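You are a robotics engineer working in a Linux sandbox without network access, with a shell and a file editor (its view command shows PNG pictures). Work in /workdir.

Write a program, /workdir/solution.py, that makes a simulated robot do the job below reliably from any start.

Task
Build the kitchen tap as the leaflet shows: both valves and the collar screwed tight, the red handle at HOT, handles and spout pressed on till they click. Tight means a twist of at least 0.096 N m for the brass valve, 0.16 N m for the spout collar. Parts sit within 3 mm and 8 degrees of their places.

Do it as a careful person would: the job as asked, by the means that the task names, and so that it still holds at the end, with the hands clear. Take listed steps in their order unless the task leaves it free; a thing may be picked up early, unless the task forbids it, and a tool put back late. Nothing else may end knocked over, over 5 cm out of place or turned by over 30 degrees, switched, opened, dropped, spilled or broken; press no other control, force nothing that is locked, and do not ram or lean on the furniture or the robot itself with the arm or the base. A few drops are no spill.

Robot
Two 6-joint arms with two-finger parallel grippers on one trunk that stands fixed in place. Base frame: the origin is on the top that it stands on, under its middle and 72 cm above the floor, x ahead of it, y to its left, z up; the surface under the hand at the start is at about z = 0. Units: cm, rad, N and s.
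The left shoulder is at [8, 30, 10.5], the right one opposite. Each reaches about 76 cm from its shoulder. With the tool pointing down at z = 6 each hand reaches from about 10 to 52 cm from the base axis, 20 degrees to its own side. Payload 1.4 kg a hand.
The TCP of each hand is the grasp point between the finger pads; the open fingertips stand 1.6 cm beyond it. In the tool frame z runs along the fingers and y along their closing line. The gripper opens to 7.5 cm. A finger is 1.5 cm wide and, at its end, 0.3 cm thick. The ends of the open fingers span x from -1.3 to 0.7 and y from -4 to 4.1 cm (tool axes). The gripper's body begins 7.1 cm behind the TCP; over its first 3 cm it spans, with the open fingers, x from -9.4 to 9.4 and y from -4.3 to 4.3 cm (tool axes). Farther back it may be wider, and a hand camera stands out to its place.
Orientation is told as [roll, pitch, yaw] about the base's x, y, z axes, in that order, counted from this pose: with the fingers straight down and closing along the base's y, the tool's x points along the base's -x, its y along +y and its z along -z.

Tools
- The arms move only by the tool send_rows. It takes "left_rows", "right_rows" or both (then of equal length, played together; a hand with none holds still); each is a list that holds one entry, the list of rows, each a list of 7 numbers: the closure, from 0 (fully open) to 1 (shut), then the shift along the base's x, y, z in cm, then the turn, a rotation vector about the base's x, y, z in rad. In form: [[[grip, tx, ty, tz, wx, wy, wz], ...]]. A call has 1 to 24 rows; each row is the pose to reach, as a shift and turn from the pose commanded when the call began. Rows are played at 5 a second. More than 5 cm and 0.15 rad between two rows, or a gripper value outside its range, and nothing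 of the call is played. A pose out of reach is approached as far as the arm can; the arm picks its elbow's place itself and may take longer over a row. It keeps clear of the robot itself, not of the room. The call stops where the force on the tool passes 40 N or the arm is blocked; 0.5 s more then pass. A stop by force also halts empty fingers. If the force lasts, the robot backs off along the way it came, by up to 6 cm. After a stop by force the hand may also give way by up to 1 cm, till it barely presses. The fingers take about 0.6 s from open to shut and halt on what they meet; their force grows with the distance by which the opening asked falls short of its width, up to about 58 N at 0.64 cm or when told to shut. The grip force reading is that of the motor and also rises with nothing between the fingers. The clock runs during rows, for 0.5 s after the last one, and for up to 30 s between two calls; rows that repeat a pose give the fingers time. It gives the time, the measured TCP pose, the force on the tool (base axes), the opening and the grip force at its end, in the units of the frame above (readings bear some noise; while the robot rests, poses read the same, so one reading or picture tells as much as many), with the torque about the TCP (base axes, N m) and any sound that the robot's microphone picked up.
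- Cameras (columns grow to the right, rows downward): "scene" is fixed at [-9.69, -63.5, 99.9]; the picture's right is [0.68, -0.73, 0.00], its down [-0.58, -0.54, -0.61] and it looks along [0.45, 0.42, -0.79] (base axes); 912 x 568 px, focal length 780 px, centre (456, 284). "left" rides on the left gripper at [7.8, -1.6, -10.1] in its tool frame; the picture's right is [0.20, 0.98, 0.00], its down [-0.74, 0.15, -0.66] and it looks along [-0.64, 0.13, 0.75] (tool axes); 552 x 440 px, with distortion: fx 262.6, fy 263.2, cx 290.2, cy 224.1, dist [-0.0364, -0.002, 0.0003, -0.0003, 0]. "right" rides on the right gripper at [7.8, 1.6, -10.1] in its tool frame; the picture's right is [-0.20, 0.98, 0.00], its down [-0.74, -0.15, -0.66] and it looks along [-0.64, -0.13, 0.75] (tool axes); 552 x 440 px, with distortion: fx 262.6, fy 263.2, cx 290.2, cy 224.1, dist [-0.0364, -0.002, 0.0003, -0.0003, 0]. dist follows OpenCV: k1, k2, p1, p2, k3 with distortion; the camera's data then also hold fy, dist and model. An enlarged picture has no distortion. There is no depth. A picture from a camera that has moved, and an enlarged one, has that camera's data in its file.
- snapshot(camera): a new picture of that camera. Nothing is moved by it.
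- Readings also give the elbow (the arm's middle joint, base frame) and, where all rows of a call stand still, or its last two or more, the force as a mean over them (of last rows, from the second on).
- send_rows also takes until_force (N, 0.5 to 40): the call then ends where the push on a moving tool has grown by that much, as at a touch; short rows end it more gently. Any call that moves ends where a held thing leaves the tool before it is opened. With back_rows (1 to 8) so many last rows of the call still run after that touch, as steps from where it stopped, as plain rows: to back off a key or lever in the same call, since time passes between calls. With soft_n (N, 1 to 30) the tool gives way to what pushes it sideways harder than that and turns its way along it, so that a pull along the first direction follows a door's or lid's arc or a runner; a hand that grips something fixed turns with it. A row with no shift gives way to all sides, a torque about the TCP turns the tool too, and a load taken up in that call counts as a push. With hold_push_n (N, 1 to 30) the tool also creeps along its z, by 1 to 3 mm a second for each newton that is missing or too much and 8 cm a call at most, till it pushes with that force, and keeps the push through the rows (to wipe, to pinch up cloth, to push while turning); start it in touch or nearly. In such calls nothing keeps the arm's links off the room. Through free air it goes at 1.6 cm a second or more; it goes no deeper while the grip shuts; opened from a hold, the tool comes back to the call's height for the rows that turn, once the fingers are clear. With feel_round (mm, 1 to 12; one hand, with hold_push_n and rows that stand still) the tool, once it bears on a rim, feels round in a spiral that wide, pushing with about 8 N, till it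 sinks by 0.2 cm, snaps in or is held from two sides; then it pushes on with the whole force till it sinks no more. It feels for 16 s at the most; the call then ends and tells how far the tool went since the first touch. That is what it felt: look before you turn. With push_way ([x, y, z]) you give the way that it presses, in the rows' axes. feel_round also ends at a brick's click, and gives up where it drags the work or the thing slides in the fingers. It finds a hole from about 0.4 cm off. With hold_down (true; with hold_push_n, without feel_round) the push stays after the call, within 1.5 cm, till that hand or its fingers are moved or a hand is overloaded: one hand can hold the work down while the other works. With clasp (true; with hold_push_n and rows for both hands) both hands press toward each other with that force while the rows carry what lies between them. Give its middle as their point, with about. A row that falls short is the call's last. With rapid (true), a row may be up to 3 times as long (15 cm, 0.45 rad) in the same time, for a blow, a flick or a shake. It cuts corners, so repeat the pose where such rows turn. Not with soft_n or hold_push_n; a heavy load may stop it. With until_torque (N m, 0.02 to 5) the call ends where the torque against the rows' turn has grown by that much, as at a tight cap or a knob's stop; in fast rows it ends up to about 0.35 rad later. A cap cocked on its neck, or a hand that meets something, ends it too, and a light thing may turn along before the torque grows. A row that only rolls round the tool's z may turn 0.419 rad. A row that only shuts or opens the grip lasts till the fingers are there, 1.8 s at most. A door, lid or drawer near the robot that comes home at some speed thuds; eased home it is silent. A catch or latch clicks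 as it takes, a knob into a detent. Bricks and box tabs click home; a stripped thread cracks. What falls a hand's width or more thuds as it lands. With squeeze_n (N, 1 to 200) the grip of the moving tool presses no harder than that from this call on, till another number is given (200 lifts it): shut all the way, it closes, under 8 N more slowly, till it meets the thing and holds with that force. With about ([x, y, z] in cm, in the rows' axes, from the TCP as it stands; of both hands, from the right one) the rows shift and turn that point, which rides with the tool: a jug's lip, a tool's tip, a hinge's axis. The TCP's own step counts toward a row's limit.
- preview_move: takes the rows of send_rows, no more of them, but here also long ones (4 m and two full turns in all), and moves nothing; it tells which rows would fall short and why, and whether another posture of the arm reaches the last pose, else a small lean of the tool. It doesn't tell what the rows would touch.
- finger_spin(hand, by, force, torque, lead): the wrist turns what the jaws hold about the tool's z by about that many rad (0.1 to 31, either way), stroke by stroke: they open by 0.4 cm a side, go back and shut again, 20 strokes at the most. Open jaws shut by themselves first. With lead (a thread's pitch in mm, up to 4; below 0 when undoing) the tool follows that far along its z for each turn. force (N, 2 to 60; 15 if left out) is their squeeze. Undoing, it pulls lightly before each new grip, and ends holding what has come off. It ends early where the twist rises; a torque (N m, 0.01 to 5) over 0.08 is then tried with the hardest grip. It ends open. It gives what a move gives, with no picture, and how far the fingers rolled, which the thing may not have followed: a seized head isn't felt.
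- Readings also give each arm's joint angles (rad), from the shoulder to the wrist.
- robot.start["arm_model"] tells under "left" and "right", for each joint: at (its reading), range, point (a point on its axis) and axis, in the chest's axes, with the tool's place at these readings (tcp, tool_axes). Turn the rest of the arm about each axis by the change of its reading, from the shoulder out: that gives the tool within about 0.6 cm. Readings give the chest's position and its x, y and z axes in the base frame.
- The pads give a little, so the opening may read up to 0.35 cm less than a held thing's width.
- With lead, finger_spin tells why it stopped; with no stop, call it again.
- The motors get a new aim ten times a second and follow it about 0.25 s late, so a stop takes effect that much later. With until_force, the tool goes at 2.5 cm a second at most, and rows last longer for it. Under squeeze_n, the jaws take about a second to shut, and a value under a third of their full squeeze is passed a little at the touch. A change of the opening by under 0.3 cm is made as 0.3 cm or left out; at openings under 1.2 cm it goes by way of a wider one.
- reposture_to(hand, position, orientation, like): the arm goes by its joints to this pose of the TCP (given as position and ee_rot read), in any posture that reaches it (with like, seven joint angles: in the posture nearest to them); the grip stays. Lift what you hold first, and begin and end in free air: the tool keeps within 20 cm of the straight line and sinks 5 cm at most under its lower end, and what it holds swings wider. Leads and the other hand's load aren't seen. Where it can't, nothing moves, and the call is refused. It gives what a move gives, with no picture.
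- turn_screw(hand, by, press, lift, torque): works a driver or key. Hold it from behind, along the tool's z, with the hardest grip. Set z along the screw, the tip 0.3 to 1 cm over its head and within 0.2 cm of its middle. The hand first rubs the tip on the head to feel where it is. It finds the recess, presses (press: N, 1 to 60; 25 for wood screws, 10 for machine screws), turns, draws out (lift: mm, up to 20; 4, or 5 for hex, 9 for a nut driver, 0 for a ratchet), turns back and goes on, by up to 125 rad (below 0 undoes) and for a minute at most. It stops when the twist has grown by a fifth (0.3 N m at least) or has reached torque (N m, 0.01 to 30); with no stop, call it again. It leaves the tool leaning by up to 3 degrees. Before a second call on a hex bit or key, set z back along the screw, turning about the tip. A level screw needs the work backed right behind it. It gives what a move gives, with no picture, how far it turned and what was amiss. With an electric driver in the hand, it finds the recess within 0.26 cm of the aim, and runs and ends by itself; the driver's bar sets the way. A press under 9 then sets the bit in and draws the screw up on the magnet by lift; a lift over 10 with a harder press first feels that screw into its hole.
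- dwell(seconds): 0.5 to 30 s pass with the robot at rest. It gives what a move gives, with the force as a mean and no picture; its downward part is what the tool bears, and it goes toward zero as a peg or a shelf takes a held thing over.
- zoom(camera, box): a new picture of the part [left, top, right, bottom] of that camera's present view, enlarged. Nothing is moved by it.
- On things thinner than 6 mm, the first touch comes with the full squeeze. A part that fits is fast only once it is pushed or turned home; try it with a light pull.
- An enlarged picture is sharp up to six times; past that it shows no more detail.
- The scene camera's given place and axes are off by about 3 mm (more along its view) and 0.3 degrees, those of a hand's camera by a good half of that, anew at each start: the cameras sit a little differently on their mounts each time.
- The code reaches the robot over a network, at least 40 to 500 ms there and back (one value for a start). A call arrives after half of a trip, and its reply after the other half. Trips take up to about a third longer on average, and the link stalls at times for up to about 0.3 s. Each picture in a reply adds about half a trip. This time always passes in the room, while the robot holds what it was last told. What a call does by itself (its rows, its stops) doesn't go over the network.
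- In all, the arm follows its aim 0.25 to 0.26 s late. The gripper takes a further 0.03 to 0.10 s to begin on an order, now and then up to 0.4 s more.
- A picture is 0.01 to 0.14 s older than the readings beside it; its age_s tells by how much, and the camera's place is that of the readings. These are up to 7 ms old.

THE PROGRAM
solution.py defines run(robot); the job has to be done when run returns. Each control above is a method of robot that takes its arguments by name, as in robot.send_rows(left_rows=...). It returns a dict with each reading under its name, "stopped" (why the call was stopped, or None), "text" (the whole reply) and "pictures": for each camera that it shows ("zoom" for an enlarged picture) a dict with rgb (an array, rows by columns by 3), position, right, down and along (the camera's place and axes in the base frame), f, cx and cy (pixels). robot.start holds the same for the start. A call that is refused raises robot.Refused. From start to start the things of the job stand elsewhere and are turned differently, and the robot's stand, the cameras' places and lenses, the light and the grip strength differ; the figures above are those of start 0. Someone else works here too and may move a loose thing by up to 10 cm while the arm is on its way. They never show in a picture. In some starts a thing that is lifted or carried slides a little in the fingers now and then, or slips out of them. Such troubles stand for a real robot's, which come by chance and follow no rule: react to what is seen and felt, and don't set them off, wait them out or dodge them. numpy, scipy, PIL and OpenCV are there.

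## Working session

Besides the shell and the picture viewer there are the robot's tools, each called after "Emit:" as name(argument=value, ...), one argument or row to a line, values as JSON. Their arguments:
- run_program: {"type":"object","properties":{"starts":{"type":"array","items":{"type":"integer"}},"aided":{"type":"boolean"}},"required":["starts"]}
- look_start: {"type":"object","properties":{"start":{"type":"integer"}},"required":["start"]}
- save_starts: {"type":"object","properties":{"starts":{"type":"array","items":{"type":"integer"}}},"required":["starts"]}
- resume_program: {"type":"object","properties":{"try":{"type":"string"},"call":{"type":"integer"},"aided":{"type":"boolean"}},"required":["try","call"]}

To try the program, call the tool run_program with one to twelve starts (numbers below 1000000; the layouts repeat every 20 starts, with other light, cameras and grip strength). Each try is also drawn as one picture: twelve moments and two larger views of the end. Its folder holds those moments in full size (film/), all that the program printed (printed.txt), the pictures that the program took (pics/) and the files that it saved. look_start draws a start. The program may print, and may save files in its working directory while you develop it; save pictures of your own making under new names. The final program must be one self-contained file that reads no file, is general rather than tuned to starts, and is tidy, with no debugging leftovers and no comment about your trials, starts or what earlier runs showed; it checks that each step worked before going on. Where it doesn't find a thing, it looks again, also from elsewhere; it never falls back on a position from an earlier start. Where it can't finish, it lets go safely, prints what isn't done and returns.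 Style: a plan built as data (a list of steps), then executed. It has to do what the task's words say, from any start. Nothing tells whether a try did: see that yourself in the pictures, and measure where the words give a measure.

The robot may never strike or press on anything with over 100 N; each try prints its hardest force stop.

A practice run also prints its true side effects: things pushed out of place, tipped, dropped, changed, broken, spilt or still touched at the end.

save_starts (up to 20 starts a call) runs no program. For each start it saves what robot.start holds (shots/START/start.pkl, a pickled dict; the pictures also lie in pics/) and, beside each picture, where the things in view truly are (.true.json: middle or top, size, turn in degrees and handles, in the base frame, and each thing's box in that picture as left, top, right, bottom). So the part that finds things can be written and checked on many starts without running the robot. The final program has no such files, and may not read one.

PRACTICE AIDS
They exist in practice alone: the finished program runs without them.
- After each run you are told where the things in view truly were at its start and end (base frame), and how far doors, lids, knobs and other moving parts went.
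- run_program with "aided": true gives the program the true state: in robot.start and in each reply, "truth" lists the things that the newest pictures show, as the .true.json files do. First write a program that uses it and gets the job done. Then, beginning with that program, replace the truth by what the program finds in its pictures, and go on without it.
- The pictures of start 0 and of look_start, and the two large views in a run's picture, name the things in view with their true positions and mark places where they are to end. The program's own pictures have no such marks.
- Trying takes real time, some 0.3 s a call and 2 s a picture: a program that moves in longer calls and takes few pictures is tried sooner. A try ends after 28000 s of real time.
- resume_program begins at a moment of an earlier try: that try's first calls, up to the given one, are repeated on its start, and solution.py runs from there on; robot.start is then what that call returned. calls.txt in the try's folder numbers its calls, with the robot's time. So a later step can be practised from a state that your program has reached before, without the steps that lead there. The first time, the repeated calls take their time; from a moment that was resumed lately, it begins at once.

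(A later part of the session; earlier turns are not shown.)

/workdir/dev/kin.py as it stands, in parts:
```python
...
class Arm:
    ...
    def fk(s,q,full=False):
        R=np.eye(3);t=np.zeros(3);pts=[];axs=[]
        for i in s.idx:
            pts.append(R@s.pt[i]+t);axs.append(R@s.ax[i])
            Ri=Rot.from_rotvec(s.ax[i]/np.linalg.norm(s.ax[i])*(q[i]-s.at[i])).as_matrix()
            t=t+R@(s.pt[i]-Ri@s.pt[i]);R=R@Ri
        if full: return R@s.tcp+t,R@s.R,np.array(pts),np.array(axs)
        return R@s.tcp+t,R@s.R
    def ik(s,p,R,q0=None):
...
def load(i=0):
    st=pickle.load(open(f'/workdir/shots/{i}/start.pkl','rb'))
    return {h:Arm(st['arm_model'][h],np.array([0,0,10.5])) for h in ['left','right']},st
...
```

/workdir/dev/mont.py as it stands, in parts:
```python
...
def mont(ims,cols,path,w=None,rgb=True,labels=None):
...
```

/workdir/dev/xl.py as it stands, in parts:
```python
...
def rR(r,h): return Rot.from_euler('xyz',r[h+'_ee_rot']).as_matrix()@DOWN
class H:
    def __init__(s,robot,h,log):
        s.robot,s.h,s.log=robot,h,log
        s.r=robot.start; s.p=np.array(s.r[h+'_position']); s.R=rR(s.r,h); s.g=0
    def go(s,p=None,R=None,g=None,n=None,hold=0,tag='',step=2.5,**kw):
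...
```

View /workdir/tmp/a.png

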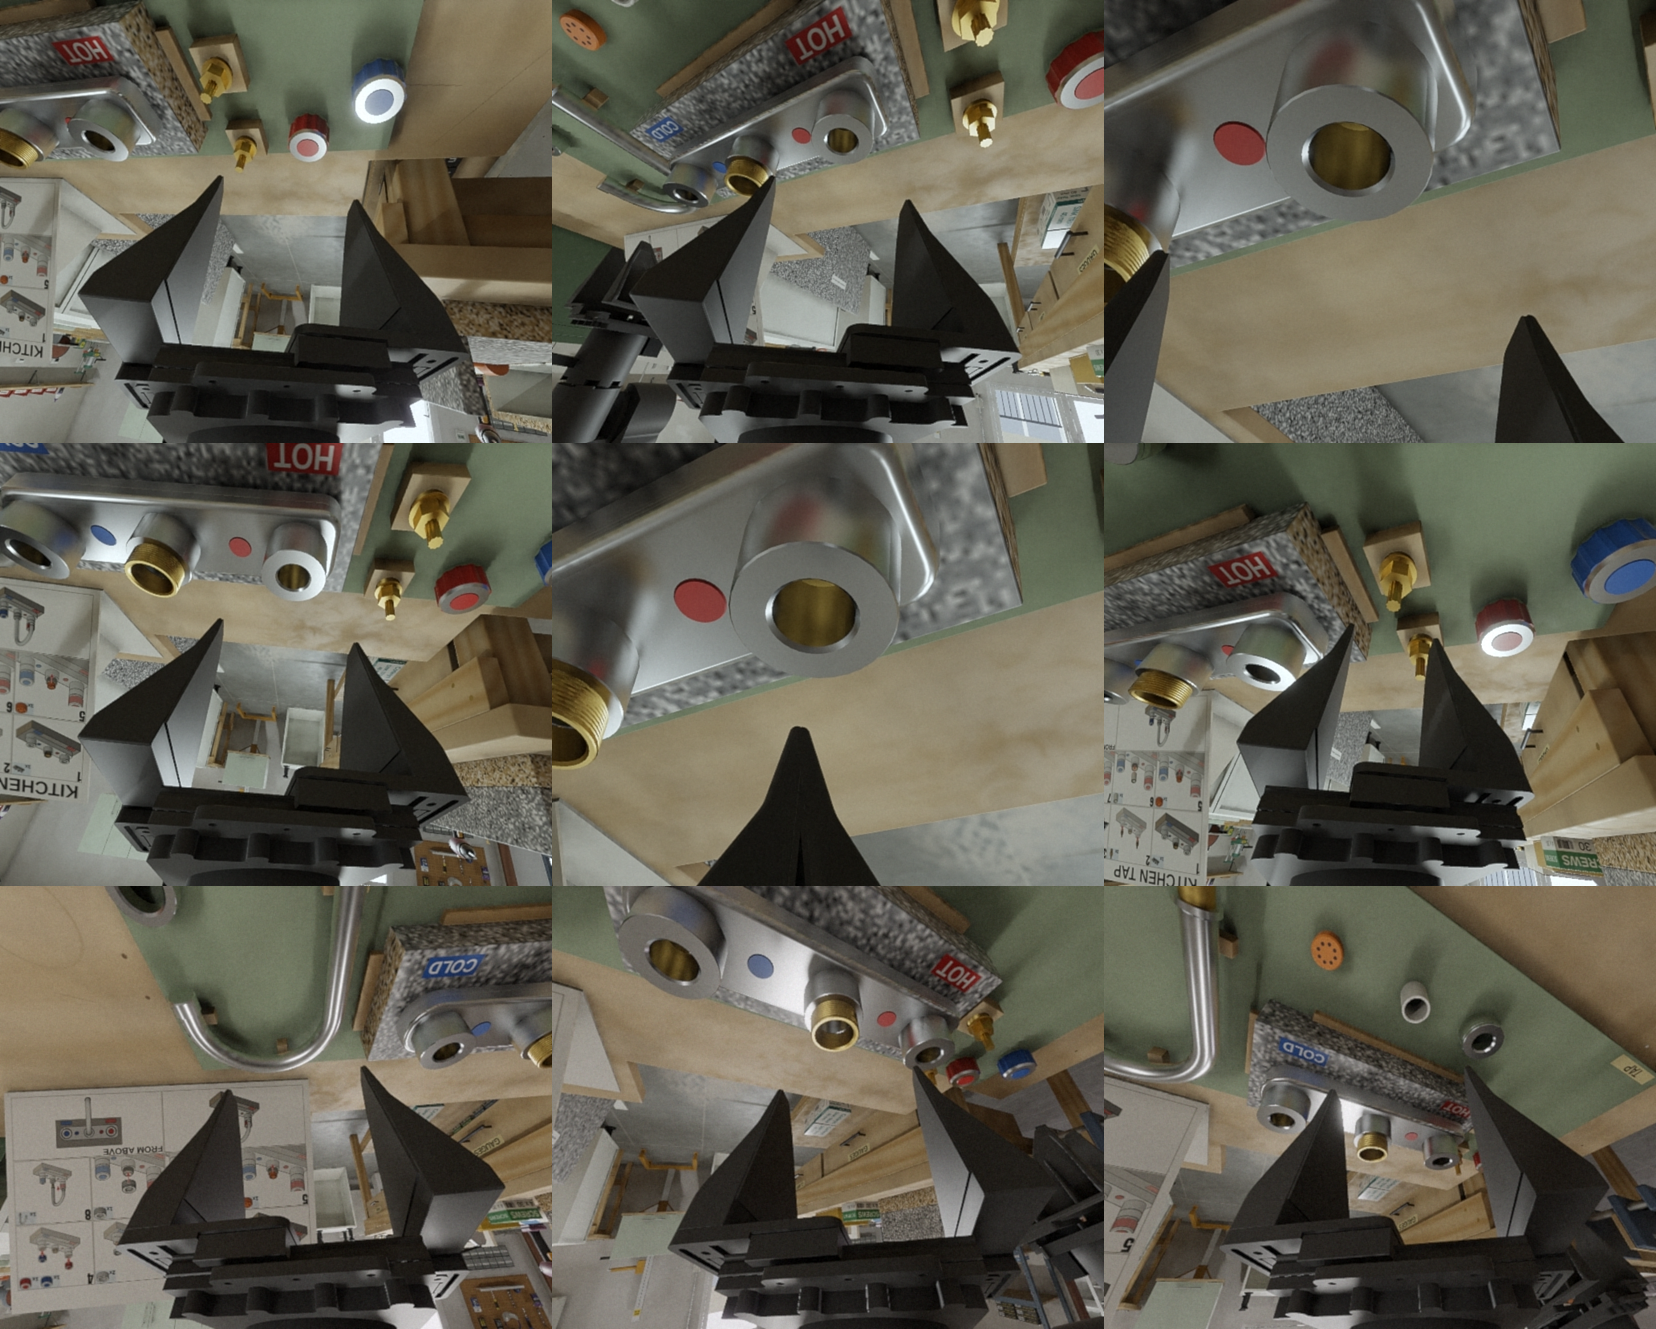

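```bash
cd /workdir; cat > tmp/an1.py <<'EOF'
import sys;sys.path.insert(0,'dev')
from kin import *; from xl import rR
import glob
np.set_printoptions(precision=3,suppress=True,linewidth=200)
log=pickle.load(open('runs/005_start5/log.pkl','rb'))
A,st=load(5)
rows=[]
for l in log:
    if 'pic' in l: continue
    h=l['h'];a=A[h];r=l['r']
    qc,e,m=a.ik(l['p'],l['R'])
    qm,e2,_=a.ik(np.array(r[h+'_position']),rR(r,h))
    qr=np.array(r[h+'_joint angles'])
    p,R,pts,axs=a.fk(qm,True)
    J=np.vstack([np.cross(axs,(p-pts)/100).T,axs.T])
    tau=J.T@np.r_[r[h+'_wrist_force'],r[h+'_torque']]
    rows.append((l['tag'],h,(qc-qr)[a.idx],tau,np.array(r[h+'_position'])-l['p'],(qm-qr)[a.idx],qr[a.idx],r[h+'_wrist_force'],r['time_s']))
for k,x in enumerate(rows):
    if x[0]=='m' or (x[0]=='step0' and k%2==0): print(x[0],x[1][0],'dq',x[2]*1000//1,'tau',np.round(x[3],2),'dp',np.round(x[4],2),'F',x[7],x[8])
print(np.abs([x[5] for x in rows]).max(0))
import matplotlib; matplotlib.use('Agg'); import matplotlib.pyplot as plt
S=[x for x in rows if x[0].startswith('step')]
f,ax=plt.subplots(3,6,figsize=(16,7))
for j in range(6):
    ax[0,j].plot([x[6][j] for x in S],'.-');ax[0,j].plot([x[6][j]+x[2][j] for x in S])
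    ax[1,j].plot([x[2][j] for x in S],'.-'); ax[2,j].plot([x[2][j] for x in S],[x[3][j] for x in S],'.')
plt.tight_layout();plt.savefig('tmp/a.png',dpi=80)
EOF
python3 tmp/an1.py
```

```text
m l dq [  5. -10.   1.  -4.   4.  -2.] tau [ 0.03 -0.38 -1.26 -0.84  0.01  0.05] dp [ 0.05  0.11 -0.19] F [3.2, -1.3, 2.1] 2.1
m l dq [  4.  17. -24.  14.   0.  -2.] tau [-0.39  0.95  1.83  1.21  0.18 -0.1 ] dp [-0.04  0.22  0.09] F [-2.9, 3.8, -3.2] 4.4
step0 l dq [  2.  15. -24.  16.   1.  -4.] tau [-0.15  0.29  1.14  0.99  0.03  0.01] dp [-0.08  0.12  0.  ] F [-2.8, 2.7, -1.2] 5.5
step0 l dq [  0.  14. -20.  14.  -1.  -7.] tau [ 0.05  0.88  1.84  1.29 -0.01  0.03] dp [-0.07  0.06  0.06] F [-4.0, 3.0, -3.0] 7.2
step0 l dq [ -5.  16. -20.  15.  -2.  -7.] tau [ 0.39  0.3   0.87  0.7  -0.14  0.07] dp [-0.19 -0.05  0.1 ] F [-2.8, 0.9, -1.1] 8.8
step0 l dq [ -4.  13. -21.  15.  -4.  -7.] tau [-0.16  0.51  0.71  0.37  0.07 -0.01] dp [-0.14 -0.04  0.1 ] F [-0.9, 1.2, -1.6] 10.6
step0 l dq [-4.  8. -8. 10. -4. -6.] tau [ 0.12  0.05  0.2   0.17 -0.05  0.07] dp [-0.04 -0.11  0.15] F [-0.8, 0.1, -0.2] 12.2
step0 l dq [-1. -2. -6.  6. -2. -1.] tau [ 0.02  0.09 -0.62 -0.69 -0.02  0.01] dp [ 0.05 -0.03 -0.12] F [2.3, -1.9, 0.2] 14.1
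step0 l dq [  0. -10.   0.   2.  -1.   2.] tau [-0.31  0.05 -0.88 -0.95  0.15 -0.02] dp [ 0.12 -0.03 -0.31] F [3.5, -1.9, 0.3] 15.7
step0 l dq [ 4. -8. -5.  2.  1.  5.] tau [-0.1  -0.56 -1.08 -0.73  0.03 -0.05] dp [ 0.08  0.1  -0.36] F [2.4, -1.5, 1.8] 17.3
step0 l dq [  3. -14.   4.   0.   3.   4.] tau [-0.12 -0.18 -0.91 -0.81  0.01 -0.04] dp [ 0.2   0.   -0.33] F [2.8, -1.8, 0.9] 18.9
step0 l dq [  3. -10.   3.  -1.   3.   4.] tau [-0.06 -0.54 -1.21 -0.88  0.02 -0.07] dp [ 0.1   0.05 -0.26] F [2.8, -1.9, 1.8] 20.6
step0 l dq [  3. -11.   2.  -2.   4.   3.] tau [-0.33 -0.51 -1.2  -0.84  0.12 -0.06] dp [ 0.06  0.   -0.32] F [3.2, -1.5, 1.9] 22.2
step0 l dq [  4. -12.   5.  -1.   6.   5.] tau [-0.01 -0.66 -1.79 -1.35 -0.01  0.03] dp [ 0.15 -0.02 -0.32] F [4.1, -3.5, 2.5] 23.9
step0 l dq [ 1. -7. -2. -1.  5.  1.] tau [ 0.18 -0.36 -0.79 -0.54 -0.09 -0.  ] dp [-0.04  0.03 -0.32] F [1.4, -1.7, 1.3] 25.5
step0 l dq [ -1.   3. -15.   2.   3.  -2.] tau [-0.31  0.04  0.36  0.35  0.09 -0.03] dp [-0.27  0.09 -0.31] F [-0.5, 1.5, -0.2] 27.2
step0 l dq [ -4.  11. -14.   6.   2.  -5.] tau [ 0.33  0.37  1.14  0.92 -0.15  0.07] dp [-0.29 -0.04  0.08] F [-3.3, 1.6, -1.4] 28.8
step0 l dq [ -5.  14. -20.   9.   0.  -8.] tau [ 0.49  0.57  1.02  0.66 -0.25  0.09] dp [-0.35 -0.05  0.06] F [-2.7, 0.6, -1.8] 30.5
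m l dq [ -6. -12.   2.   1. -11.  -9.] tau [-0.05  0.24 -0.22 -0.37  0.04  0.02] dp [ 0.05 -0.12 -0.34] F [1.3, -1.1, -0.4] 86.5
m l dq [ 2.  5. -6.  7.  2.  7.] tau [-0.36  0.55  1.17  0.78  0.11 -0.11] dp [0.04 0.09 0.05] F [-1.7, 2.6, -1.9] 89.0
m l dq [ 0.  5. -5.  3.  2.  1.] tau [-0.41  0.72  1.26  0.82  0.09 -0.16] dp [-0.05  0.01  0.1 ] F [-1.7, 2.8, -2.3] 90.8
m l dq [ -7.  -1. -10.   7.  -8. -10.] tau [ 0.49  0.4   0.35  0.08 -0.16  0.08] dp [-0.1  -0.06 -0.26] F [-1.0, -0.9, -1.1] 94.0
m l dq [ -5.  -1. -10.   7.  -1.  -5.] tau [ 0.41  0.75  0.94  0.45 -0.17  0.05] dp [-0.11 -0.08 -0.26] F [-1.9, 0.2, -2.2] 95.8
m l dq [-7. -9.  2. -2. -2. -4.] tau [ 0.19 -0.33 -1.4  -1.07 -0.11  0.1 ] dp [-0.07 -0.2  -0.18] F [3.5, -2.8, 0.9] 97.6
m l dq [-5. -7. -7.  8.  5.  4.] tau [ 0.14 -0.04 -0.48 -0.44 -0.07  0.02] dp [ 0.05 -0.21 -0.32] F [1.6, -0.7, 0.3] 99.6
m r dq [10. -8.  6. -2.  9.  5.] tau [-0.08 -0.19 -0.67 -0.41  0.05 -0.08] dp [ 0.16 -0.12 -0.01] F [1.8, -0.2, 1.2] 101.0
m r dq [  4.   9. -12.   2.  -3.  -7.] tau [-0.1   0.63  1.94  1.42  0.07 -0.04] dp [-0.07 -0.28  0.02] F [-4.9, -3.1, -2.8] 103.0
m r dq [  4.  10. -12.  -7.   3.  -1.] tau [-0.28 -0.24  0.04  0.25  0.12  0.02] dp [-0.26 -0.41  0.01] F [-0.3, -1.0, 0.7] 104.6
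m r dq [ 8. -8.  6.  4.  1. 12.] tau [-0.15 -0.71 -1.7  -1.    0.11 -0.06] dp [ 0.34 -0.01 -0.11] F [3.5, 2.8, 3.1] 106.5
m r dq [ 0. -5.  8. -7.  3.  0.] tau [ 0.21 -0.29 -1.07 -0.71 -0.14  0.05] dp [0.03 0.12 0.06] F [1.6, 2.6, 0.6] 108.3
[0.002 0.002 0.003 0.003 0.003 0.003]Traceback (most recent call last):
  File "/workdir/tmp/an1.py", line 21, in <module>
    import matplotlib; matplotlib.use('Agg'); import matplotlib.pyplot as plt
    ^^^^^^^^^^^^^^^^^
ModuleNotFoundError: No module named 'matplotlib'
```

```bash
cd /workdir; cat > dev/plot.py <<'EOF'
import cv2,numpy as np
COL=[(200,0,0),(0,0,220),(0,150,0),(160,0,160),(0,140,200),(0,0,0)]
def panel(series,title='',W=400,H=220,dots=False):
    im=np.full((H,W,3),255,np.uint8)
    S=[(np.arange(len(s)),np.asarray(s,float)) if not isinstance(s,tuple) else (np.asarray(s[0],float),np.asarray(s[1],float)) for s in series]
    x0=min(np.nanmin(s[0]) for s in S);x1=max(np.nanmax(s[0]) for s in S);y0=min(np.nanmin(s[1]) for s in S);y1=max(np.nanmax(s[1]) for s in S)
    x1+=1e-9;y1+=1e-9
    Y=lambda y:(H-15-(y-y0)/(y1-y0)*(H-35))
    if y0<0<y1: cv2.line(im,(45,int(Y(0))),(W-5,int(Y(0))),(200,200,200),1)
    for k,(x,y) in enumerate(S):
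        ok=np.isfinite(y)
        P=np.c_[45+(x[ok]-x0)/(x1-x0)*(W-55),Y(y[ok])].astype(np.int32)
        if not dots: cv2.polylines(im,[P],False,COL[k%6],1,cv2.LINE_AA)
        for p in P: cv2.circle(im,tuple(map(int,p)),2 if dots else 1,COL[k%6],-1)
    cv2.putText(im,title,(50,12),0,.42,(0,0,0),1);cv2.putText(im,f'{y1:.3g}',(0,24),0,.36,(0,0,0),1);cv2.putText(im,f'{y0:.3g}',(0,H-15),0,.36,(0,0,0),1)
    cv2.putText(im,f'{x0:.3g}',(45,H-2),0,.36,(0,0,0),1);cv2.putText(im,f'{x1:.3g}',(W-40,H-2),0,.36,(0,0,0),1)
    return im
def sheet(panels,cols,path):
    while len(panels)%cols: panels.append(np.full_like(panels[0],255))
    cv2.imwrite(path,np.vstack([np.hstack(panels[i:i+cols]) for i in range(0,len(panels),cols)]))
EOF
cat > tmp/an1.py <<'EOF'
import sys;sys.path.insert(0,'dev')
from kin import *; from xl import rR; from plot import *
log=pickle.load(open('runs/005_start5/log.pkl','rb'))
A,st=load(5);a=A['left']
S=[l for l in log if l['tag'].startswith('step')]
qc=np.array([a.ik(l['p'],l['R'])[0][a.idx] for l in S]);qr=np.array([l['r']['left_joint angles'] for l in S])[:,a.idx]
pc=np.array([l['p'] for l in S]);pr=np.array([l['r']['left_position'] for l in S])
sheet([panel([qc[:,j],qr[:,j]],f'q{j+1} cmd blue, read red') for j in range(6)]+[panel([pc[:,j],pr[:,j]],'xyz'[j]) for j in range(3)],3,'tmp/a.png')
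EOF
python3 tmp/an1.py
```

```text
(no output)
```

View /workdir/tmp/a.png

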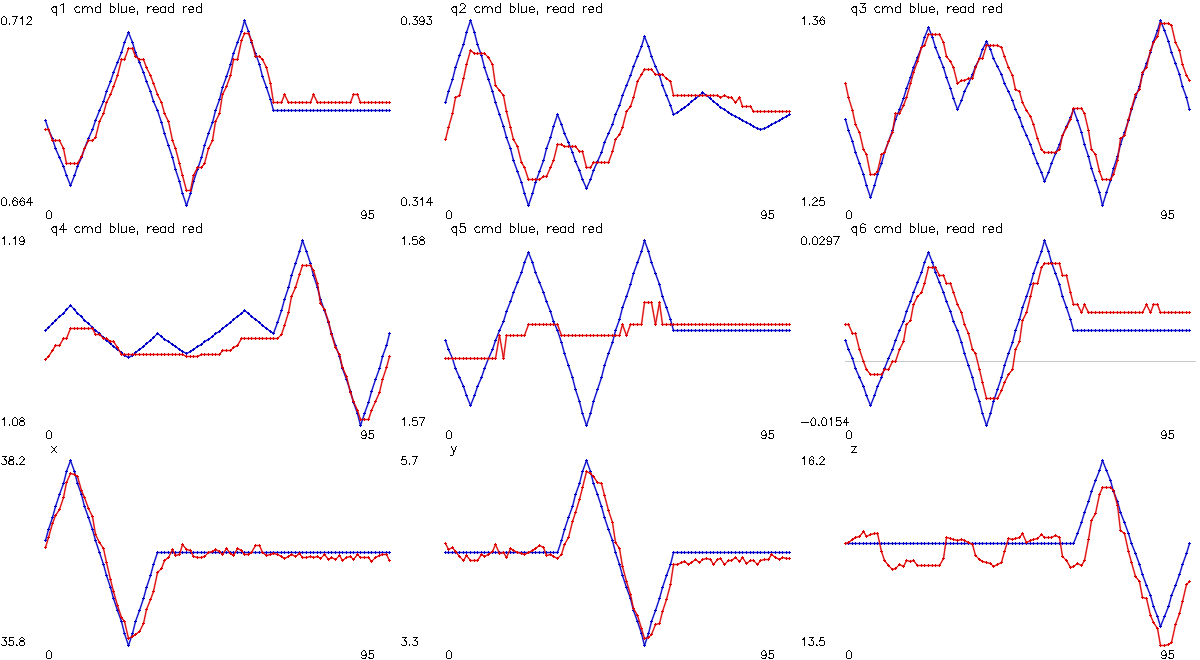

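```bash
cd /workdir; cat > dev/fit0.py <<'EOF'
import numpy as np, cv2
from scipy.spatial.transform import Rotation as Rot
def rv(w): return Rot.from_rotvec(w).as_matrix()
def frame(R,p):
    T=np.eye(4);T[:3,:3]=R;T[:3,3]=p;return T
def app(T,P): return np.asarray(P,float)@T[:3,:3].T+T[:3,3]
inv=np.linalg.inv
class View:
    def __init__(s,p):
        s.T=frame(np.array([p['right'],p['down'],p['along']]).T,p['position'])
        u,_,vt=np.linalg.svd(s.T[:3,:3]);s.T[:3,:3]=u@vt
        s.f=p['f'];s.c=np.array([p['cx'],p['cy']])-.5;s.rgb=p['rgb'];s.Ti=inv(s.T)
        s.img=cv2.GaussianBlur(s.rgb.astype(np.float32),(0,0),.8)
    def px(s,P):
        C=app(s.Ti,P);return s.c+s.f*C[...,:2]/np.maximum(C[...,2:],.5)
def hidden(P,eye,solids,eps=.02):
    out=np.zeros(len(P),bool);D=eye-P
    dz=np.where(np.abs(D[:,2])<1e-6,1e-6,D[:,2])
    for x,y,ri,ro,z0,z1 in solids:
        a=(z0+eps-P[:,2])/dz;b=(z1-eps-P[:,2])/dz
        t0=np.clip(np.minimum(a,b),0,1);t1=np.clip(np.maximum(a,b),0,1)
        Q=P[:,:2]-[x,y];E=D[:,:2]
        tm=np.clip(-(Q*E).sum(1)/((E*E).sum(1)+1e-9),t0,t1)
        d=lambda t:np.linalg.norm(Q+t[:,None]*E,axis=1)
        out|=(t1>t0)&(d(tm)<ro-eps)&(np.maximum(d(t0),d(t1))>ri+eps)
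    return out
def outline(model,eye,ds):
    P,T,I=[],[],[]
    for k,e in enumerate(model['edges']):
        if e[0]=='circle':
            _,x,y,z,r,side=e
            a=np.arange(0,2*np.pi,min(ds/r,.3));c,s=np.cos(a),np.sin(a)
            p=np.c_[x+r*c,y+r*s,z+0*a];t=np.c_[-s,c,0*a]
            near=((eye[:2]-p[:,:2])*np.c_[c,s]).sum(1)>0
            keep=near if side=='near' else ~near if side=='far' else near|True
            p,t=p[keep],t[keep]
        elif e[0]=='line':
            A,B=np.array(e[1],float),np.array(e[2],float);L=np.linalg.norm(B-A);n=max(2,int(L/ds))
            p=A+((np.arange(n)+.5)/n)[:,None]*(B-A);t=np.tile((B-A)/L,(n,1))
            if len(e)>3 and (eye-A)@np.array(e[3])>0: continue
        else:
            _,x,y,r,z0,z1=e
            v=eye[:2]-[x,y];d=np.linalg.norm(v)
            if d<r*1.3: continue
            n=max(2,int((z1-z0)/ds));z=z0+(np.arange(n)+.5)/n*(z1-z0)
            a=np.repeat(np.arctan2(v[1],v[0])+np.array([1,-1])*np.arccos(r/d),n)
            p=np.c_[x+r*np.cos(a),y+r*np.sin(a),np.tile(z,2)];t=np.tile([0,0,1.],(2*n,1))
        P.append(p);T.append(t);I.append(np.full(len(p),k))
    P,T,I=np.vstack(P),np.vstack(T),np.concatenate(I)
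    ok=~hidden(P,eye,model['solids'])
    return P[ok],T[ok],I[ok]
def samples(view,model,T,spacing=5):
    eye=app(inv(T),view.T[:3,3])
    ds=spacing*np.linalg.norm(eye-model['mid'])/view.f
    P,Tg,I=outline(model,eye,ds)
    u=view.px(app(T,P));t=view.px(app(T,P+.01*Tg))-u;t/=np.linalg.norm(t,axis=1,keepdims=True)+1e-12
    H,W=view.rgb.shape[:2]
    ok=(u[:,0]>3)&(u[:,0]<W-4)&(u[:,1]>3)&(u[:,1]<H-4)
    return P[ok],u[ok],t[ok],I[ok]
def profiles(view,u,t,L):
    n=np.c_[-t[:,1],t[:,0]];d=np.arange(-L-1,L+2.)
    acc=0
    for o in (-2,0,2):
        m=(u[:,None]+d[None,:,None]*n[:,None]+o*t[:,None]).astype(np.float32)
        acc=acc+cv2.remap(view.img,m[...,0],m[...,1],cv2.INTER_LINEAR,borderMode=cv2.BORDER_REPLICATE)/3
    g=np.linalg.norm(acc[:,2:]-acc[:,:-2],axis=2)/2
    return n,d[1:-1],g
def peaks(d,g):
    a,b,c=g[:,:-2],g[:,1:-1],g[:,2:]
    pk=(b>a)&(b>=c)
    pos=d[1:-1]+np.where(pk,.5*(a-c)/np.minimum(a-2*b+c,-1e-6),0)
    return pos,np.where(pk,b*b/(b*b+25),0)
def refine(views,model,T0,T=None,sig=(6,4,2.5,1.5,1,.8),prior=(.06,.7),ret=False):
    T=T0.copy() if T is None else T.copy()
    c=views[0].T[:3,3]
    for s in sig:
        data=[]
        for v in views:
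            P,u,t,I=samples(v,model,T)
            if len(P)==0: continue
            n,d,g=profiles(v,u,t,int(3*s)+2);pos,st=peaks(d,g);data.append((v,P,u,n,pos,st,I))
        for it in range(4):
            Hs=np.diag([prior[0]**-2]*3+[prior[1]**-2]*3)
            D=T@inv(T0);x=np.r_[Rot.from_matrix(D[:3,:3]).as_rotvec(),app(D,c)-c];b=-Hs@x;out=[]
            for v,P,u,n,pos,st,I in data:
                W=app(T,P);C=app(v.Ti,W);cur=((v.px(W)-u)*n).sum(1)
                r=pos-cur[:,None];w=st*np.exp(-.5*(r/s)**2);tot=w.sum(1);w/=(tot+.15)[:,None]
                ws=w.sum(1);res=(w*r).sum(1)/(ws+1e-9)
                G=(np.c_[n,-(n*C[:,:2]).sum(1)/C[:,2]]*v.f/C[:,2:])@v.T[:3,:3].T
                J=np.c_[np.cross(W-c,G),G];k=ws/(s*s*4)
                Hs+=J.T@(J*k[:,None]);b+=J.T@(k*res);out.append((res,ws,I,tot))
            dx=np.linalg.solve(Hs,b);R=rv(dx[:3]);T=frame(R,c-R@c+dx[3:])@T
    score=np.mean(np.minimum(np.concatenate([o[3] for o in out]),1))
    return (T,score,out) if ret else (T,score)
def search(view,model,T,L=40,top=4):
    P,u,t,I=samples(view,model,T);n=np.c_[-t[:,1],t[:,0]]
    n,d,g=profiles(view,u,t,int(L*1.5));g=g*g/(g*g+64)
    g=cv2.GaussianBlur(g.astype(np.float32),(0,0),sigmaX=1.5,sigmaY=.01)
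    gx=cv2.Sobel(view.img,-1,1,0)/8;gy=cv2.Sobel(view.img,-1,0,1)/8
    maps=[]
    for a in np.arange(8)*np.pi/8:
        m=((gx*np.cos(a)+gy*np.sin(a))**2).sum(2);o=((-gx*np.sin(a)+gy*np.cos(a))**2).sum(2)
        m=np.maximum(m-3*o,0);m=m/(m+25);m=cv2.GaussianBlur(m,(0,0),2)
        maps.append(np.pad(m,L+1))
    k=np.round(np.arctan2(n[:,1],n[:,0])/(np.pi/8)).astype(int)%8
    acc=np.zeros((2*L+1,2*L+1),np.float32)
    for (x,y),j in zip(np.round(u).astype(int),k): acc+=maps[j][y+1:y+2*L+2,x+1:x+2*L+2]
    pk=np.argwhere(acc==cv2.dilate(acc,np.ones((7,7))));pk=pk[np.argsort(-acc[pk[:,0],pk[:,1]])][:top]
    out=[];c=view.T[:3,3];m=u.mean(0)
    ray=lambda q:view.T[:3,:3]@(np.r_[(q-view.c)/view.f,1]/np.linalg.norm(np.r_[(q-view.c)/view.f,1]))
    for y,x in pk:
        R=rv(np.cross(ray(m),ray(m+[x-L,y-L])));out.append(frame(R,c-R@c)@T)
    return out
def draw(view,model,T,im=None,k=1):
    im=cv2.resize(view.rgb,None,fx=k,fy=k,interpolation=cv2.INTER_CUBIC) if im is None else im
    P,u,t,I=samples(view,model,T)
    for p in u: cv2.circle(im,tuple(np.round(((p+.5)*k-.5)*16).astype(int)),10,(0,255,0),-1,cv2.LINE_AA,4)
    return im
D0=dict(slab=5.0,deck=7.2,boss=9.4,rb=2.0,rh=1.0,rc=1.12,ch=.12,sp=8.5,dot=4.7,rd=.75,hd=.07,nip=10.8,rn=1.44,rn1=1.33,rn0=1.2,cn=.13,lx0=-5.0,lx1=-3.5,ly0=6.5,ly1=10.5,rm=1.9,sx0=-6,sx1=5,sy=12.5,rbt=1.98)
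def body(D=D0):
    globals().update({'_'+k:v for k,v in D.items()})
    E=[];S=[]
    for s in (1,-1):
        y=s*_sp
        E+=[('circle',0,y,_boss,_rbt,'all'),('circle',0,y,_boss,_rc,'all'),('circle',0,y,_boss-_ch,_rh,'all'),('cyl',0,y,_rb,_deck+.1,_boss-.1)]
        E+=[('circle',0,s*_dot,_deck,_rd,'near'),('circle',0,s*_dot,_deck+_hd,_rd,'far')]
        q=[(_lx0,s*_ly0,_slab),(_lx1,s*_ly0,_slab),(_lx1,s*_ly1,_slab),(_lx0,s*_ly1,_slab)]
        E+=[('line',q[i],q[(i+1)%4]) for i in range(4)]
        E+=[('line',(_sx0,s*_sy,_slab),(_sx1,s*_sy,_slab),(0,s,0))]
        S+=[(0,y,_rc,_rb-.03,_deck,_boss)]
    E+=[('line',(_sx1,-_sy,_slab),(_sx1,_sy,_slab),(1,0,0))]
    E+=[('circle',0,0,_nip,_rn,'far'),('circle',0,0,_nip,_rn1,'all'),('circle',0,0,_nip-_cn,_rn0,'all'),('cyl',0,0,_rm,_deck+.1,_boss-.1),('circle',0,0,_boss,_rm-.02,'all')]
    S+=[(0,0,1.2,_rm-.03,_deck,_boss),(0,0,_rn1,1.5,_boss,_nip-.06)]+[(0,y,0,2.7,_slab,_deck-.05) for y in np.linspace(-8.5,8.5,13)]
    return dict(edges=E,solids=S,mid=np.array([0,0,8.]))
EOF
cat > tmp/an2.py <<'EOF'
import sys;sys.path.insert(0,'dev')
from fit0 import *; from mont import *; import pickle
np.set_printoptions(precision=2,suppress=True,linewidth=200)
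log=pickle.load(open('runs/005_start5/log.pkl','rb'))
P=[l for l in log if 'pic' in l]
M=body();T0=frame(np.eye(3),[37,-4,0]);ims=[];res={}
for i,l in enumerate(P):
    if i<2: continue
    v=View(l['pic'])
    best=max((refine([v],M,T0,T) for T in search(v,M,T0,L=int(v.f*.13),top=6)),key=lambda x:x[1])
    T,s=best;E=T0@inv(T);tcp=np.array(l['r'][l['h']+'_position'])
    print(i,l['h'],l['tag'],round(s,2),'rot',np.degrees(Rot.from_matrix(E[:3,:3]).as_rotvec()),'tcp err',app(E,tcp)-tcp,tcp)
    ims.append(draw(v,M,T));res[i]=T
pickle.dump(res,open('tmp/res.pkl','wb'))
mont([ims[i-2] for i in (3,4,9,12,16,17)],3,'tmp/a.png')
EOF
python3 tmp/an2.py
```

```text
Traceback (most recent call last):
  File "/workdir/tmp/an2.py", line 11, in <module>
    T,s=best;E=T0@inv(T);tcp=np.array(l['r'][l['h']+'_position'])
                                      ~~~~~~^^^^^^^^^^^^^^^^^^^^
KeyError: 'left_position'
```

View /workdir/tmp/a.png

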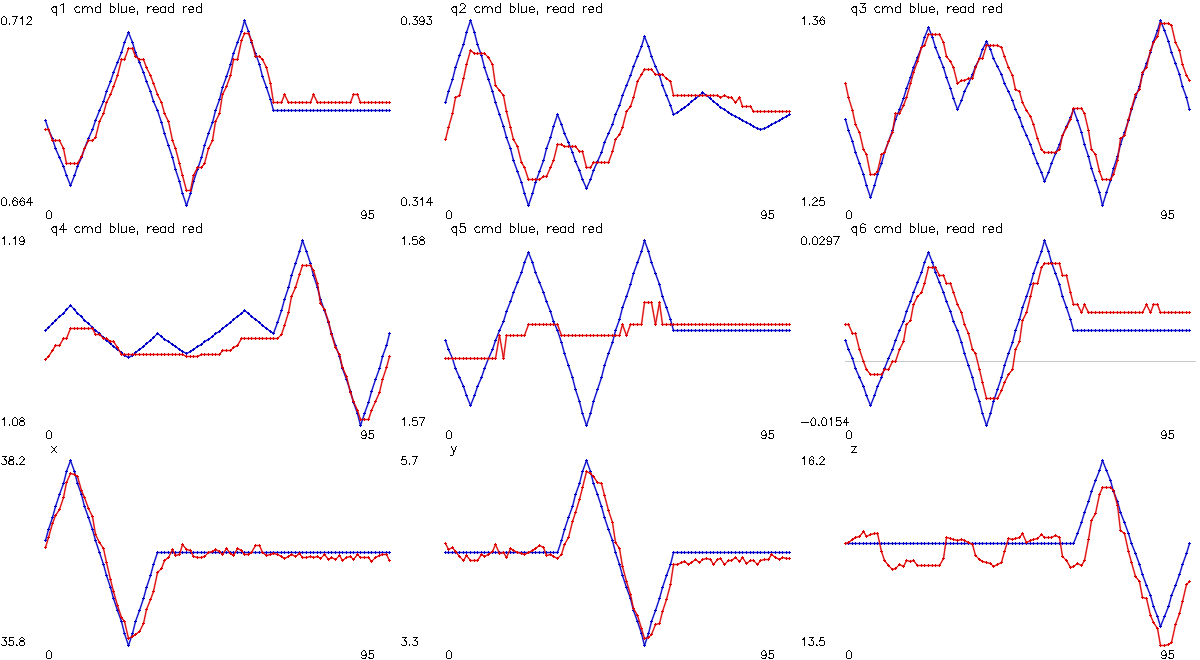

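```bash
cd /workdir; python3 - <<'EOF'
s=open('tmp/an2.py').read()
s=s.replace("P=[l for","print(log[1]['r'])\nlast=None\nfor l in log:\n    if 'pic' in l: l['r']=last\n    else: last=l['r']\nP=[l for")
open('tmp/an2.py','w').write(s)
EOF
python3 tmp/an2.py
```

```text
{'stopped': None, 'text': '0.91 times; it has an f, cx and cy of its own', '0.91 times; it has an f, cx and cy of its own': ''}
2 left a 0.61 rot [-2.74 -0.37  0.86] tcp err [-0.1   0.52 -0.24] [37.05 20.11 15.81]
3 left b 0.55 rot [-0.89  0.69  0.54] tcp err [ 0.22  0.36 -0.22] [36.96  4.72 15.09]
4 left b 0.49 rot [-1.85  1.28  0.06] tcp err [ 0.36  0.47 -0.35] [36.96  4.72 15.09]
5 left c 0.53 rot [-0.95  0.94  0.23] tcp err [ 0.13  0.22 -0.23] [36.74  4.42 15.04]
6 left c 0.52 rot [-0.8   0.79  0.28] tcp err [ 0.09  0.23 -0.23] [36.99  4.34 14.67]
7 left c 0.52 rot [-0.87  0.96  0.33] tcp err [ 0.17  0.26 -0.24] [36.9   4.42 14.46]
8 left d 0.45 rot [0.57 0.02 0.31] tcp err [-0.02  0.52  0.28] [37.05  4.38 14.66]
9 left d 0.57 rot [-0.77  0.99  0.61] tcp err [ 0.14  0.41 -0.25] [37.04  4.59 15.05]
10 left d 0.55 rot [-0.29  1.24  1.96] tcp err [ 0.06  0.3  -0.36] [36.95  4.51 15.1 ]
11 left e 0.55 rot [-0.76  0.76  0.32] tcp err [ 0.12  0.28 -0.21] [36.9   4.44 14.74]
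12 left e 0.54 rot [-1.93  3.46  0.53] tcp err [ 0.43  0.39 -0.31] [36.89  4.42 14.74]
13 left f 0.55 rot [-2.79  2.25  0.19] tcp err [ 0.35  0.17 -0.52] [36.93 12.8   9.32]
14 right g 0.65 rot [ 2.38 -2.59 -0.43] tcp err [ 0.58 -0.18 -0.32] [ 33.16 -25.12  14.99]
15 right g 0.54 rot [ 1.61 -1.8  -0.46] tcp err [0.58 0.3  0.01] [ 36.93 -12.78  15.02]
16 right g 0.55 rot [ 1.38 -1.73 -0.94] tcp err [0.38 0.6  0.17] [36.74 -4.41 15.01]
17 right g 0.44 rot [ 0.61 -0.21 -0.75] tcp err [0.53 0.63 0.35] [36.74 -4.41 15.01]
18 right g 0.52 rot [ 2.2  -2.56 -0.98] tcp err [ 0.13  0.9  -0.15] [26.34 -8.01 13.89]
19 right g 0.36 rot [ 2.8  -2.76  1.27] tcp err [0.53 0.62 0.04] [ 25.03 -12.88   5.06]
```

```bash
cd /workdir; cat > tmp/an3.py <<'EOF'
import sys;sys.path.insert(0,'dev')
from fit0 import *; from mont import *; import pickle
np.set_printoptions(precision=2,suppress=True,linewidth=200)
log=pickle.load(open('runs/005_start5/log.pkl','rb'))
P=[l for l in log if 'pic' in l];res=pickle.load(open('tmp/res.pkl','rb'))
M=body()
ims=[]
for i in (12,17):
    v=View(P[i]['pic']);ims.append(draw(v,M,res[i],k=2)[:700,100:1000])
for i in (9,16):
    v=View(P[i]['pic']);ims.append(draw(v,M,res[i],k=2.25)[:450,:900])
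mont([np.vstack([ims[0],ims[2]]),np.vstack([ims[1],ims[3]])],2,'tmp/a.png')
EOF
python3 tmp/an3.py
```

```text
(no output)
```

View /workdir/tmp/a.png

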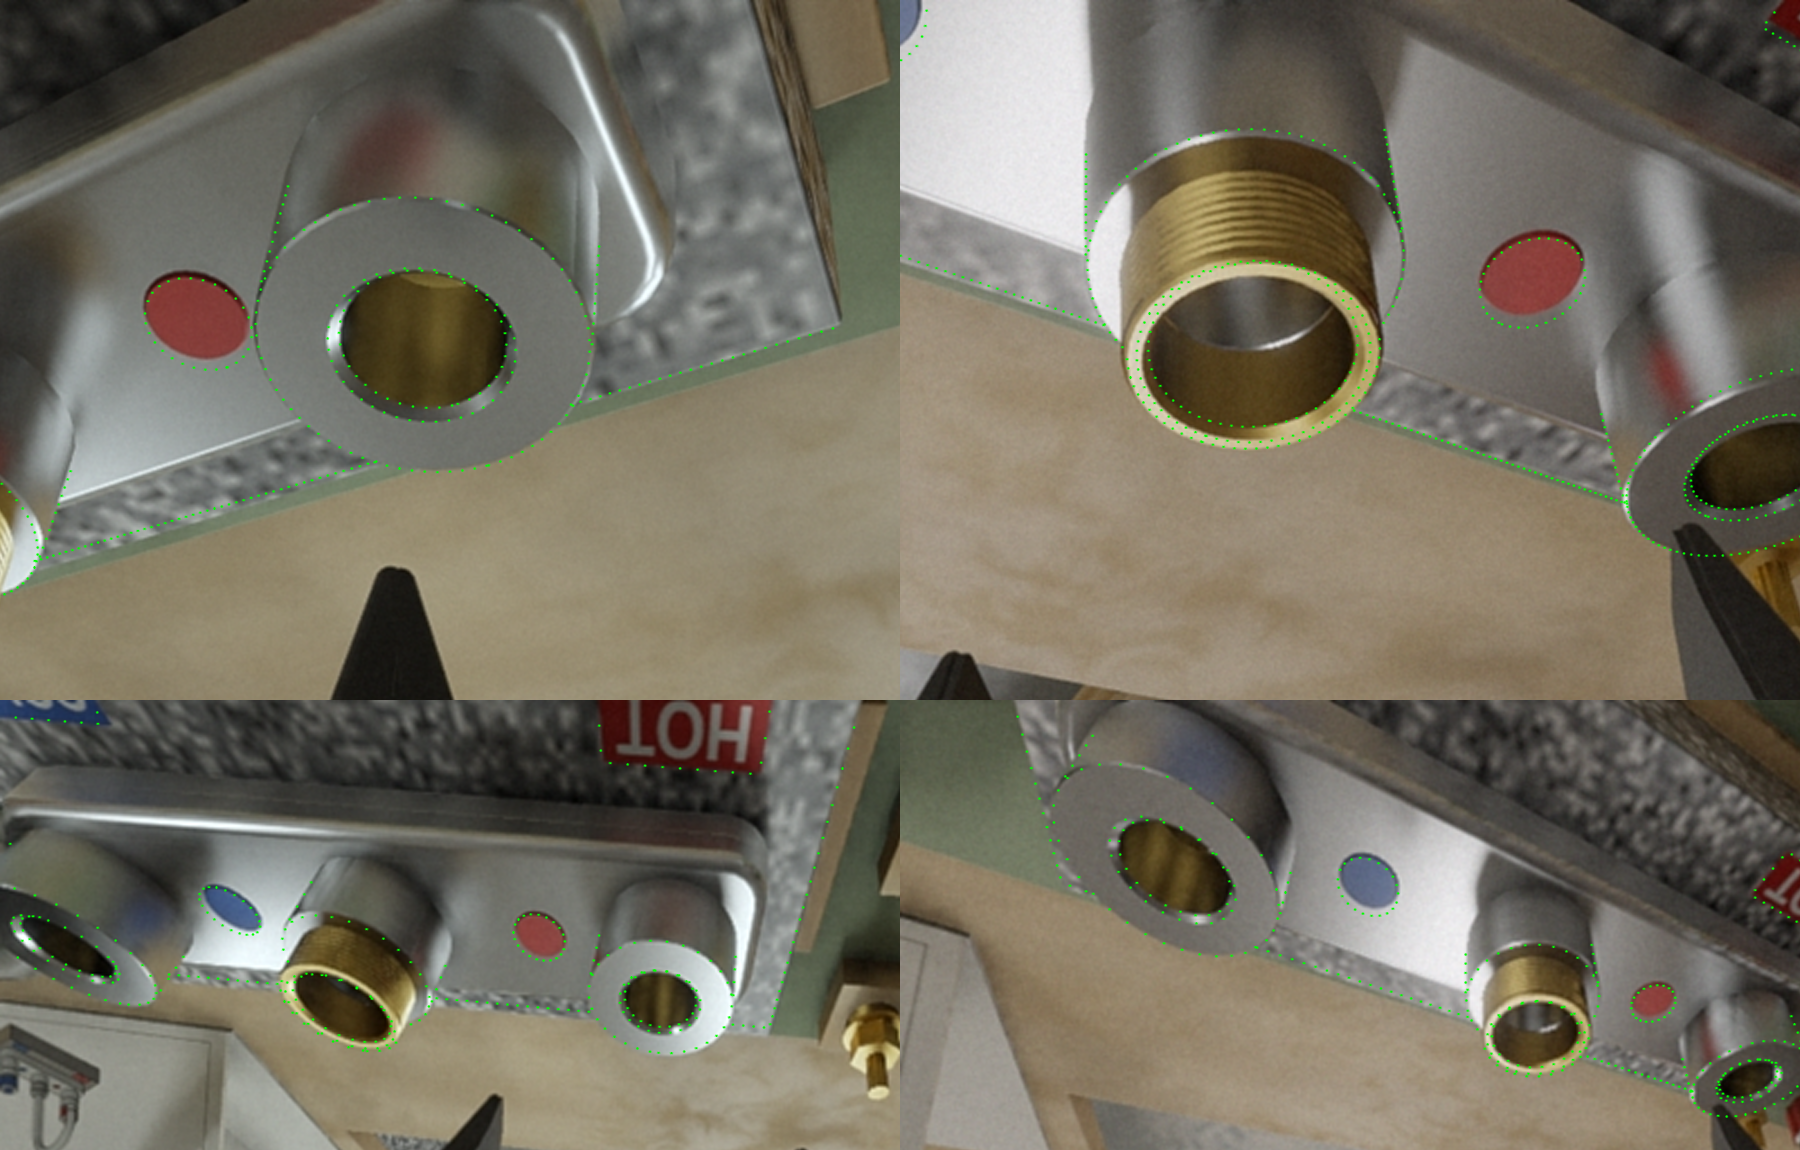

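```bash
cd /workdir; cat > dev/ba.py <<'EOF'
from fit0 import *
from scipy.optimize import least_squares
def measure(v,M,T,s):
    P,u,t,I=samples(v,M,T)
    n,d,g=profiles(v,u,t,int(3*s)+2);pos,st=peaks(d,g)
    w=st*np.exp(-.5*(pos/s)**2);k=w.argmax(1);a=np.arange(len(k));ok=w[a,k]>.1
    return (u+pos[a,k][:,None]*n)[ok],I[ok],P[ok],n[ok]
def resid(v,M,T,u,I,P0,n):
    Ti=inv(T);eye=app(Ti,v.T[:3,3]);D=np.c_[(u-v.c)/v.f,np.ones(len(u))]@(Ti[:3,:3]@v.T[:3,:3]).T
    P=np.zeros_like(P0)
    for k in np.unique(I):
        e=M['edges'][k];m=I==k;p=P0[m]
        if e[0]=='circle':
            d=p[:,:2]-[e[1],e[2]];d/=np.linalg.norm(d,axis=1,keepdims=True)
            P[m]=np.c_[[e[1],e[2]]+e[4]*d,np.full(len(p),e[3])]
        elif e[0]=='line':
            A,B=np.array(e[1],float),np.array(e[2],float);t=(B-A)/np.linalg.norm(B-A);P[m]=A+((p-A)@t)[:,None]*t
        else:
            d=p[:,:2]-[e[1],e[2]];d/=np.linalg.norm(d,axis=1,keepdims=True)
            P[m]=np.c_[[e[1],e[2]]+e[3]*d,p[:,2]]
    return ((v.px(app(T,P))-u)*n).sum(1)
def bundle(groups,Ts,make,D,free,sigs=(4,3,2,1.5,1,1)):
    D=dict(D);Ts=[T.copy() for T in Ts]
    for s in sigs:
        M=make(D);obs=[[measure(v,M,T,s*(1 if v.f>400 else .6)) for v in g] for g,T in zip(groups,Ts)]
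        for it in range(3):
            n=len(free);H=np.eye(n+6*len(Ts))*np.r_[np.full(n,25.),np.full(6*len(Ts),1.)];b=np.zeros(len(H));M=make(D);Ms=[make({**D,k:D[k]+1e-3}) for k in free];allr=[]
            for j,(g,T) in enumerate(zip(groups,Ts)):
                for v,o in zip(g,obs[j]):
                    if len(o[0])==0: continue
                    r=resid(v,M,T,*o);J=[(resid(v,m,T,*o)-r)/1e-3 for m in Ms]
                    for a in range(6):
                        x=np.zeros(6);x[a]=1e-4;J.append((resid(v,M,T@frame(rv(x[:3]),x[3:]),*o)-r)/1e-4)
                    J=np.array(J).T;w=1/(1+(r/(.5*s))**2);ix=np.r_[0:n,n+6*j:n+6*j+6]
                    H[np.ix_(ix,ix)]+=J.T@(J*w[:,None]);b[ix]-=J.T@(w*r);allr.append(r)
            x=np.linalg.solve(H,b)
            for a,k in enumerate(free): D[k]+=x[a]
            Ts=[T@frame(rv(x[n+6*j:n+6*j+3]),x[n+6*j+3:n+6*j+6]) for j,T in enumerate(Ts)]
    print('median res',np.median(np.abs(np.concatenate(allr))))
    return D,Ts
EOF
cat > tmp/an3.py <<'EOF'
import sys;sys.path.insert(0,'dev')
from ba import *; from mont import *; import pickle
np.set_printoptions(precision=2,suppress=True,linewidth=200)
log=pickle.load(open('runs/005_start5/log.pkl','rb'))
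for l in log:
    if 'pic' in l: l['r']=last if l['tag']!='s' else None
    else: last=l['r']
P=[l for l in log if 'pic' in l];res=pickle.load(open('tmp/res.pkl','rb'))
G=[[2],[3,4],[5],[6],[7],[8],[9],[10],[11,12],[13],[14],[15],[16,17],[18]]
groups=[[View(P[i]['pic']) for i in g] for g in G];Ts=[res[g[0]] for g in G]
T0=frame(np.eye(3),[37,-4,0]);D={**D0,'deck':7.0,'slab':5.0}
for run,names in (('004_start19',['body','hot','mid','cold']),('004_start2',['body','hot','mid','cold'])):
    vv=pickle.load(open(f'runs/{run}/views.pkl','rb'));g=[View(vv[k]) for k in names];M=body(D)
    T,s=max((refine(g[:1],M,T0,T,prior=(.01,.7)) for T in search(g[0],M,T0,L=40,top=3)),key=lambda x:x[1]);print(run,s,T[:3,3])
    T,s=refine(g,M,T0,T,prior=(.01,.7));groups.append(g);Ts.append(T)
D,Ts=bundle(groups,Ts,body,D,[k for k in D if k not in('sy','nip')])
print({k:round(float(v),3) for k,v in D.items()})
M=body(D)
for g,T,vs in zip(G,Ts,groups):
  for i,v in zip(g,vs):
    l=P[i];T,s=refine([v],M,T0,T,sig=(2,1,.8))
    E=T0@inv(T);tcp=np.array(l['r'][l['h']+'_position'])
    print(i,l['h'],l['tag'],round(s,2),'rot',np.degrees(Rot.from_matrix(E[:3,:3]).as_rotvec()),'tcp err',app(E,tcp)-tcp,tcp)
print(Ts[-1][:3,3],Ts[-2][:3,3])
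EOF
python3 tmp/an3.py
```

```text
004_start19 0.6295464854312685 [36.81 -3.08  0.19]
004_start2 0.40462194483862784 [35.88 -2.67  0.59]
median res 0.3283161443913487
{'slab': 5.032, 'deck': 6.987, 'boss': 9.406, 'rb': 2.002, 'rh': 0.998, 'rc': 1.118, 'ch': 0.127, 'sp': 8.527, 'dot': 4.715, 'rd': 0.741, 'hd': 0.065, 'nip': 10.8, 'rn': 1.374, 'rn1': 1.336, 'rn0': 1.254, 'cn': 0.132, 'lx0': -5.031, 'lx1': -3.535, 'ly0': 6.514, 'ly1': 10.515, 'rm': 1.906, 'sx0': -6.0, 'sx1': 4.997, 'sy': 12.5, 'rbt': 1.964}
2 left a 0.6 rot [-2.87 -0.16  1.15] tcp err [-0.17  0.59 -0.26] [37.05 20.11 15.81]
3 left b 0.58 rot [-1.    1.04  0.49] tcp err [ 0.26  0.42 -0.24] [36.96  4.72 15.09]
4 left b 0.52 rot [-1.54  1.09  0.1 ] tcp err [ 0.36  0.46 -0.36] [36.96  4.72 15.09]
5 left c 0.58 rot [-0.99  1.6   0.19] tcp err [ 0.21  0.26 -0.27] [36.74  4.42 15.04]
6 left c 0.56 rot [-0.95  1.7   0.18] tcp err [ 0.22  0.26 -0.32] [36.99  4.34 14.67]
7 left c 0.57 rot [-0.96  1.66  0.26] tcp err [ 0.26  0.3  -0.31] [36.9   4.42 14.46]
8 left d 0.55 rot [-1.42  1.64  0.16] tcp err [ 0.25  0.42 -0.11] [37.05  4.38 14.66]
9 left d 0.67 rot [-0.91  1.29  0.43] tcp err [ 0.18  0.45 -0.28] [37.04  4.59 15.05]
10 left d 0.61 rot [-0.37  1.79  1.77] tcp err [ 0.14  0.36 -0.41] [36.95  4.51 15.1 ]
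11 left e 0.59 rot [-0.82  1.13  0.3 ] tcp err [ 0.16  0.32 -0.24] [36.9   4.44 14.74]
12 left e 0.55 rot [-1.45  1.21  0.15] tcp err [ 0.26  0.34 -0.36] [36.89  4.42 14.74]
13 left f 0.54 rot [-2.72  2.33  0.26] tcp err [ 0.31  0.25 -0.47] [36.93 12.8   9.32]
14 right g 0.64 rot [ 1.66 -2.48 -0.31] tcp err [ 0.56 -0.2  -0.09] [ 33.16 -25.12  14.99]
15 right g 0.63 rot [ 1.67 -1.63 -0.43] tcp err [0.59 0.27 0.01] [ 36.93 -12.78  15.02]
16 right g 0.61 rot [ 1.51 -1.5  -0.77] tcp err [0.41 0.56 0.16] [36.74 -4.41 15.01]
17 right g 0.47 rot [ 1.72 -1.44 -0.28] tcp err [0.47 0.56 0.14] [36.74 -4.41 15.01]
18 right g 0.54 rot [ 2.33 -2.36 -0.63] tcp err [ 0.16  0.8  -0.14] [26.34 -8.01 13.89]
[36.83 -3.72  0.19] [36.87 -3.1   0.03]
```

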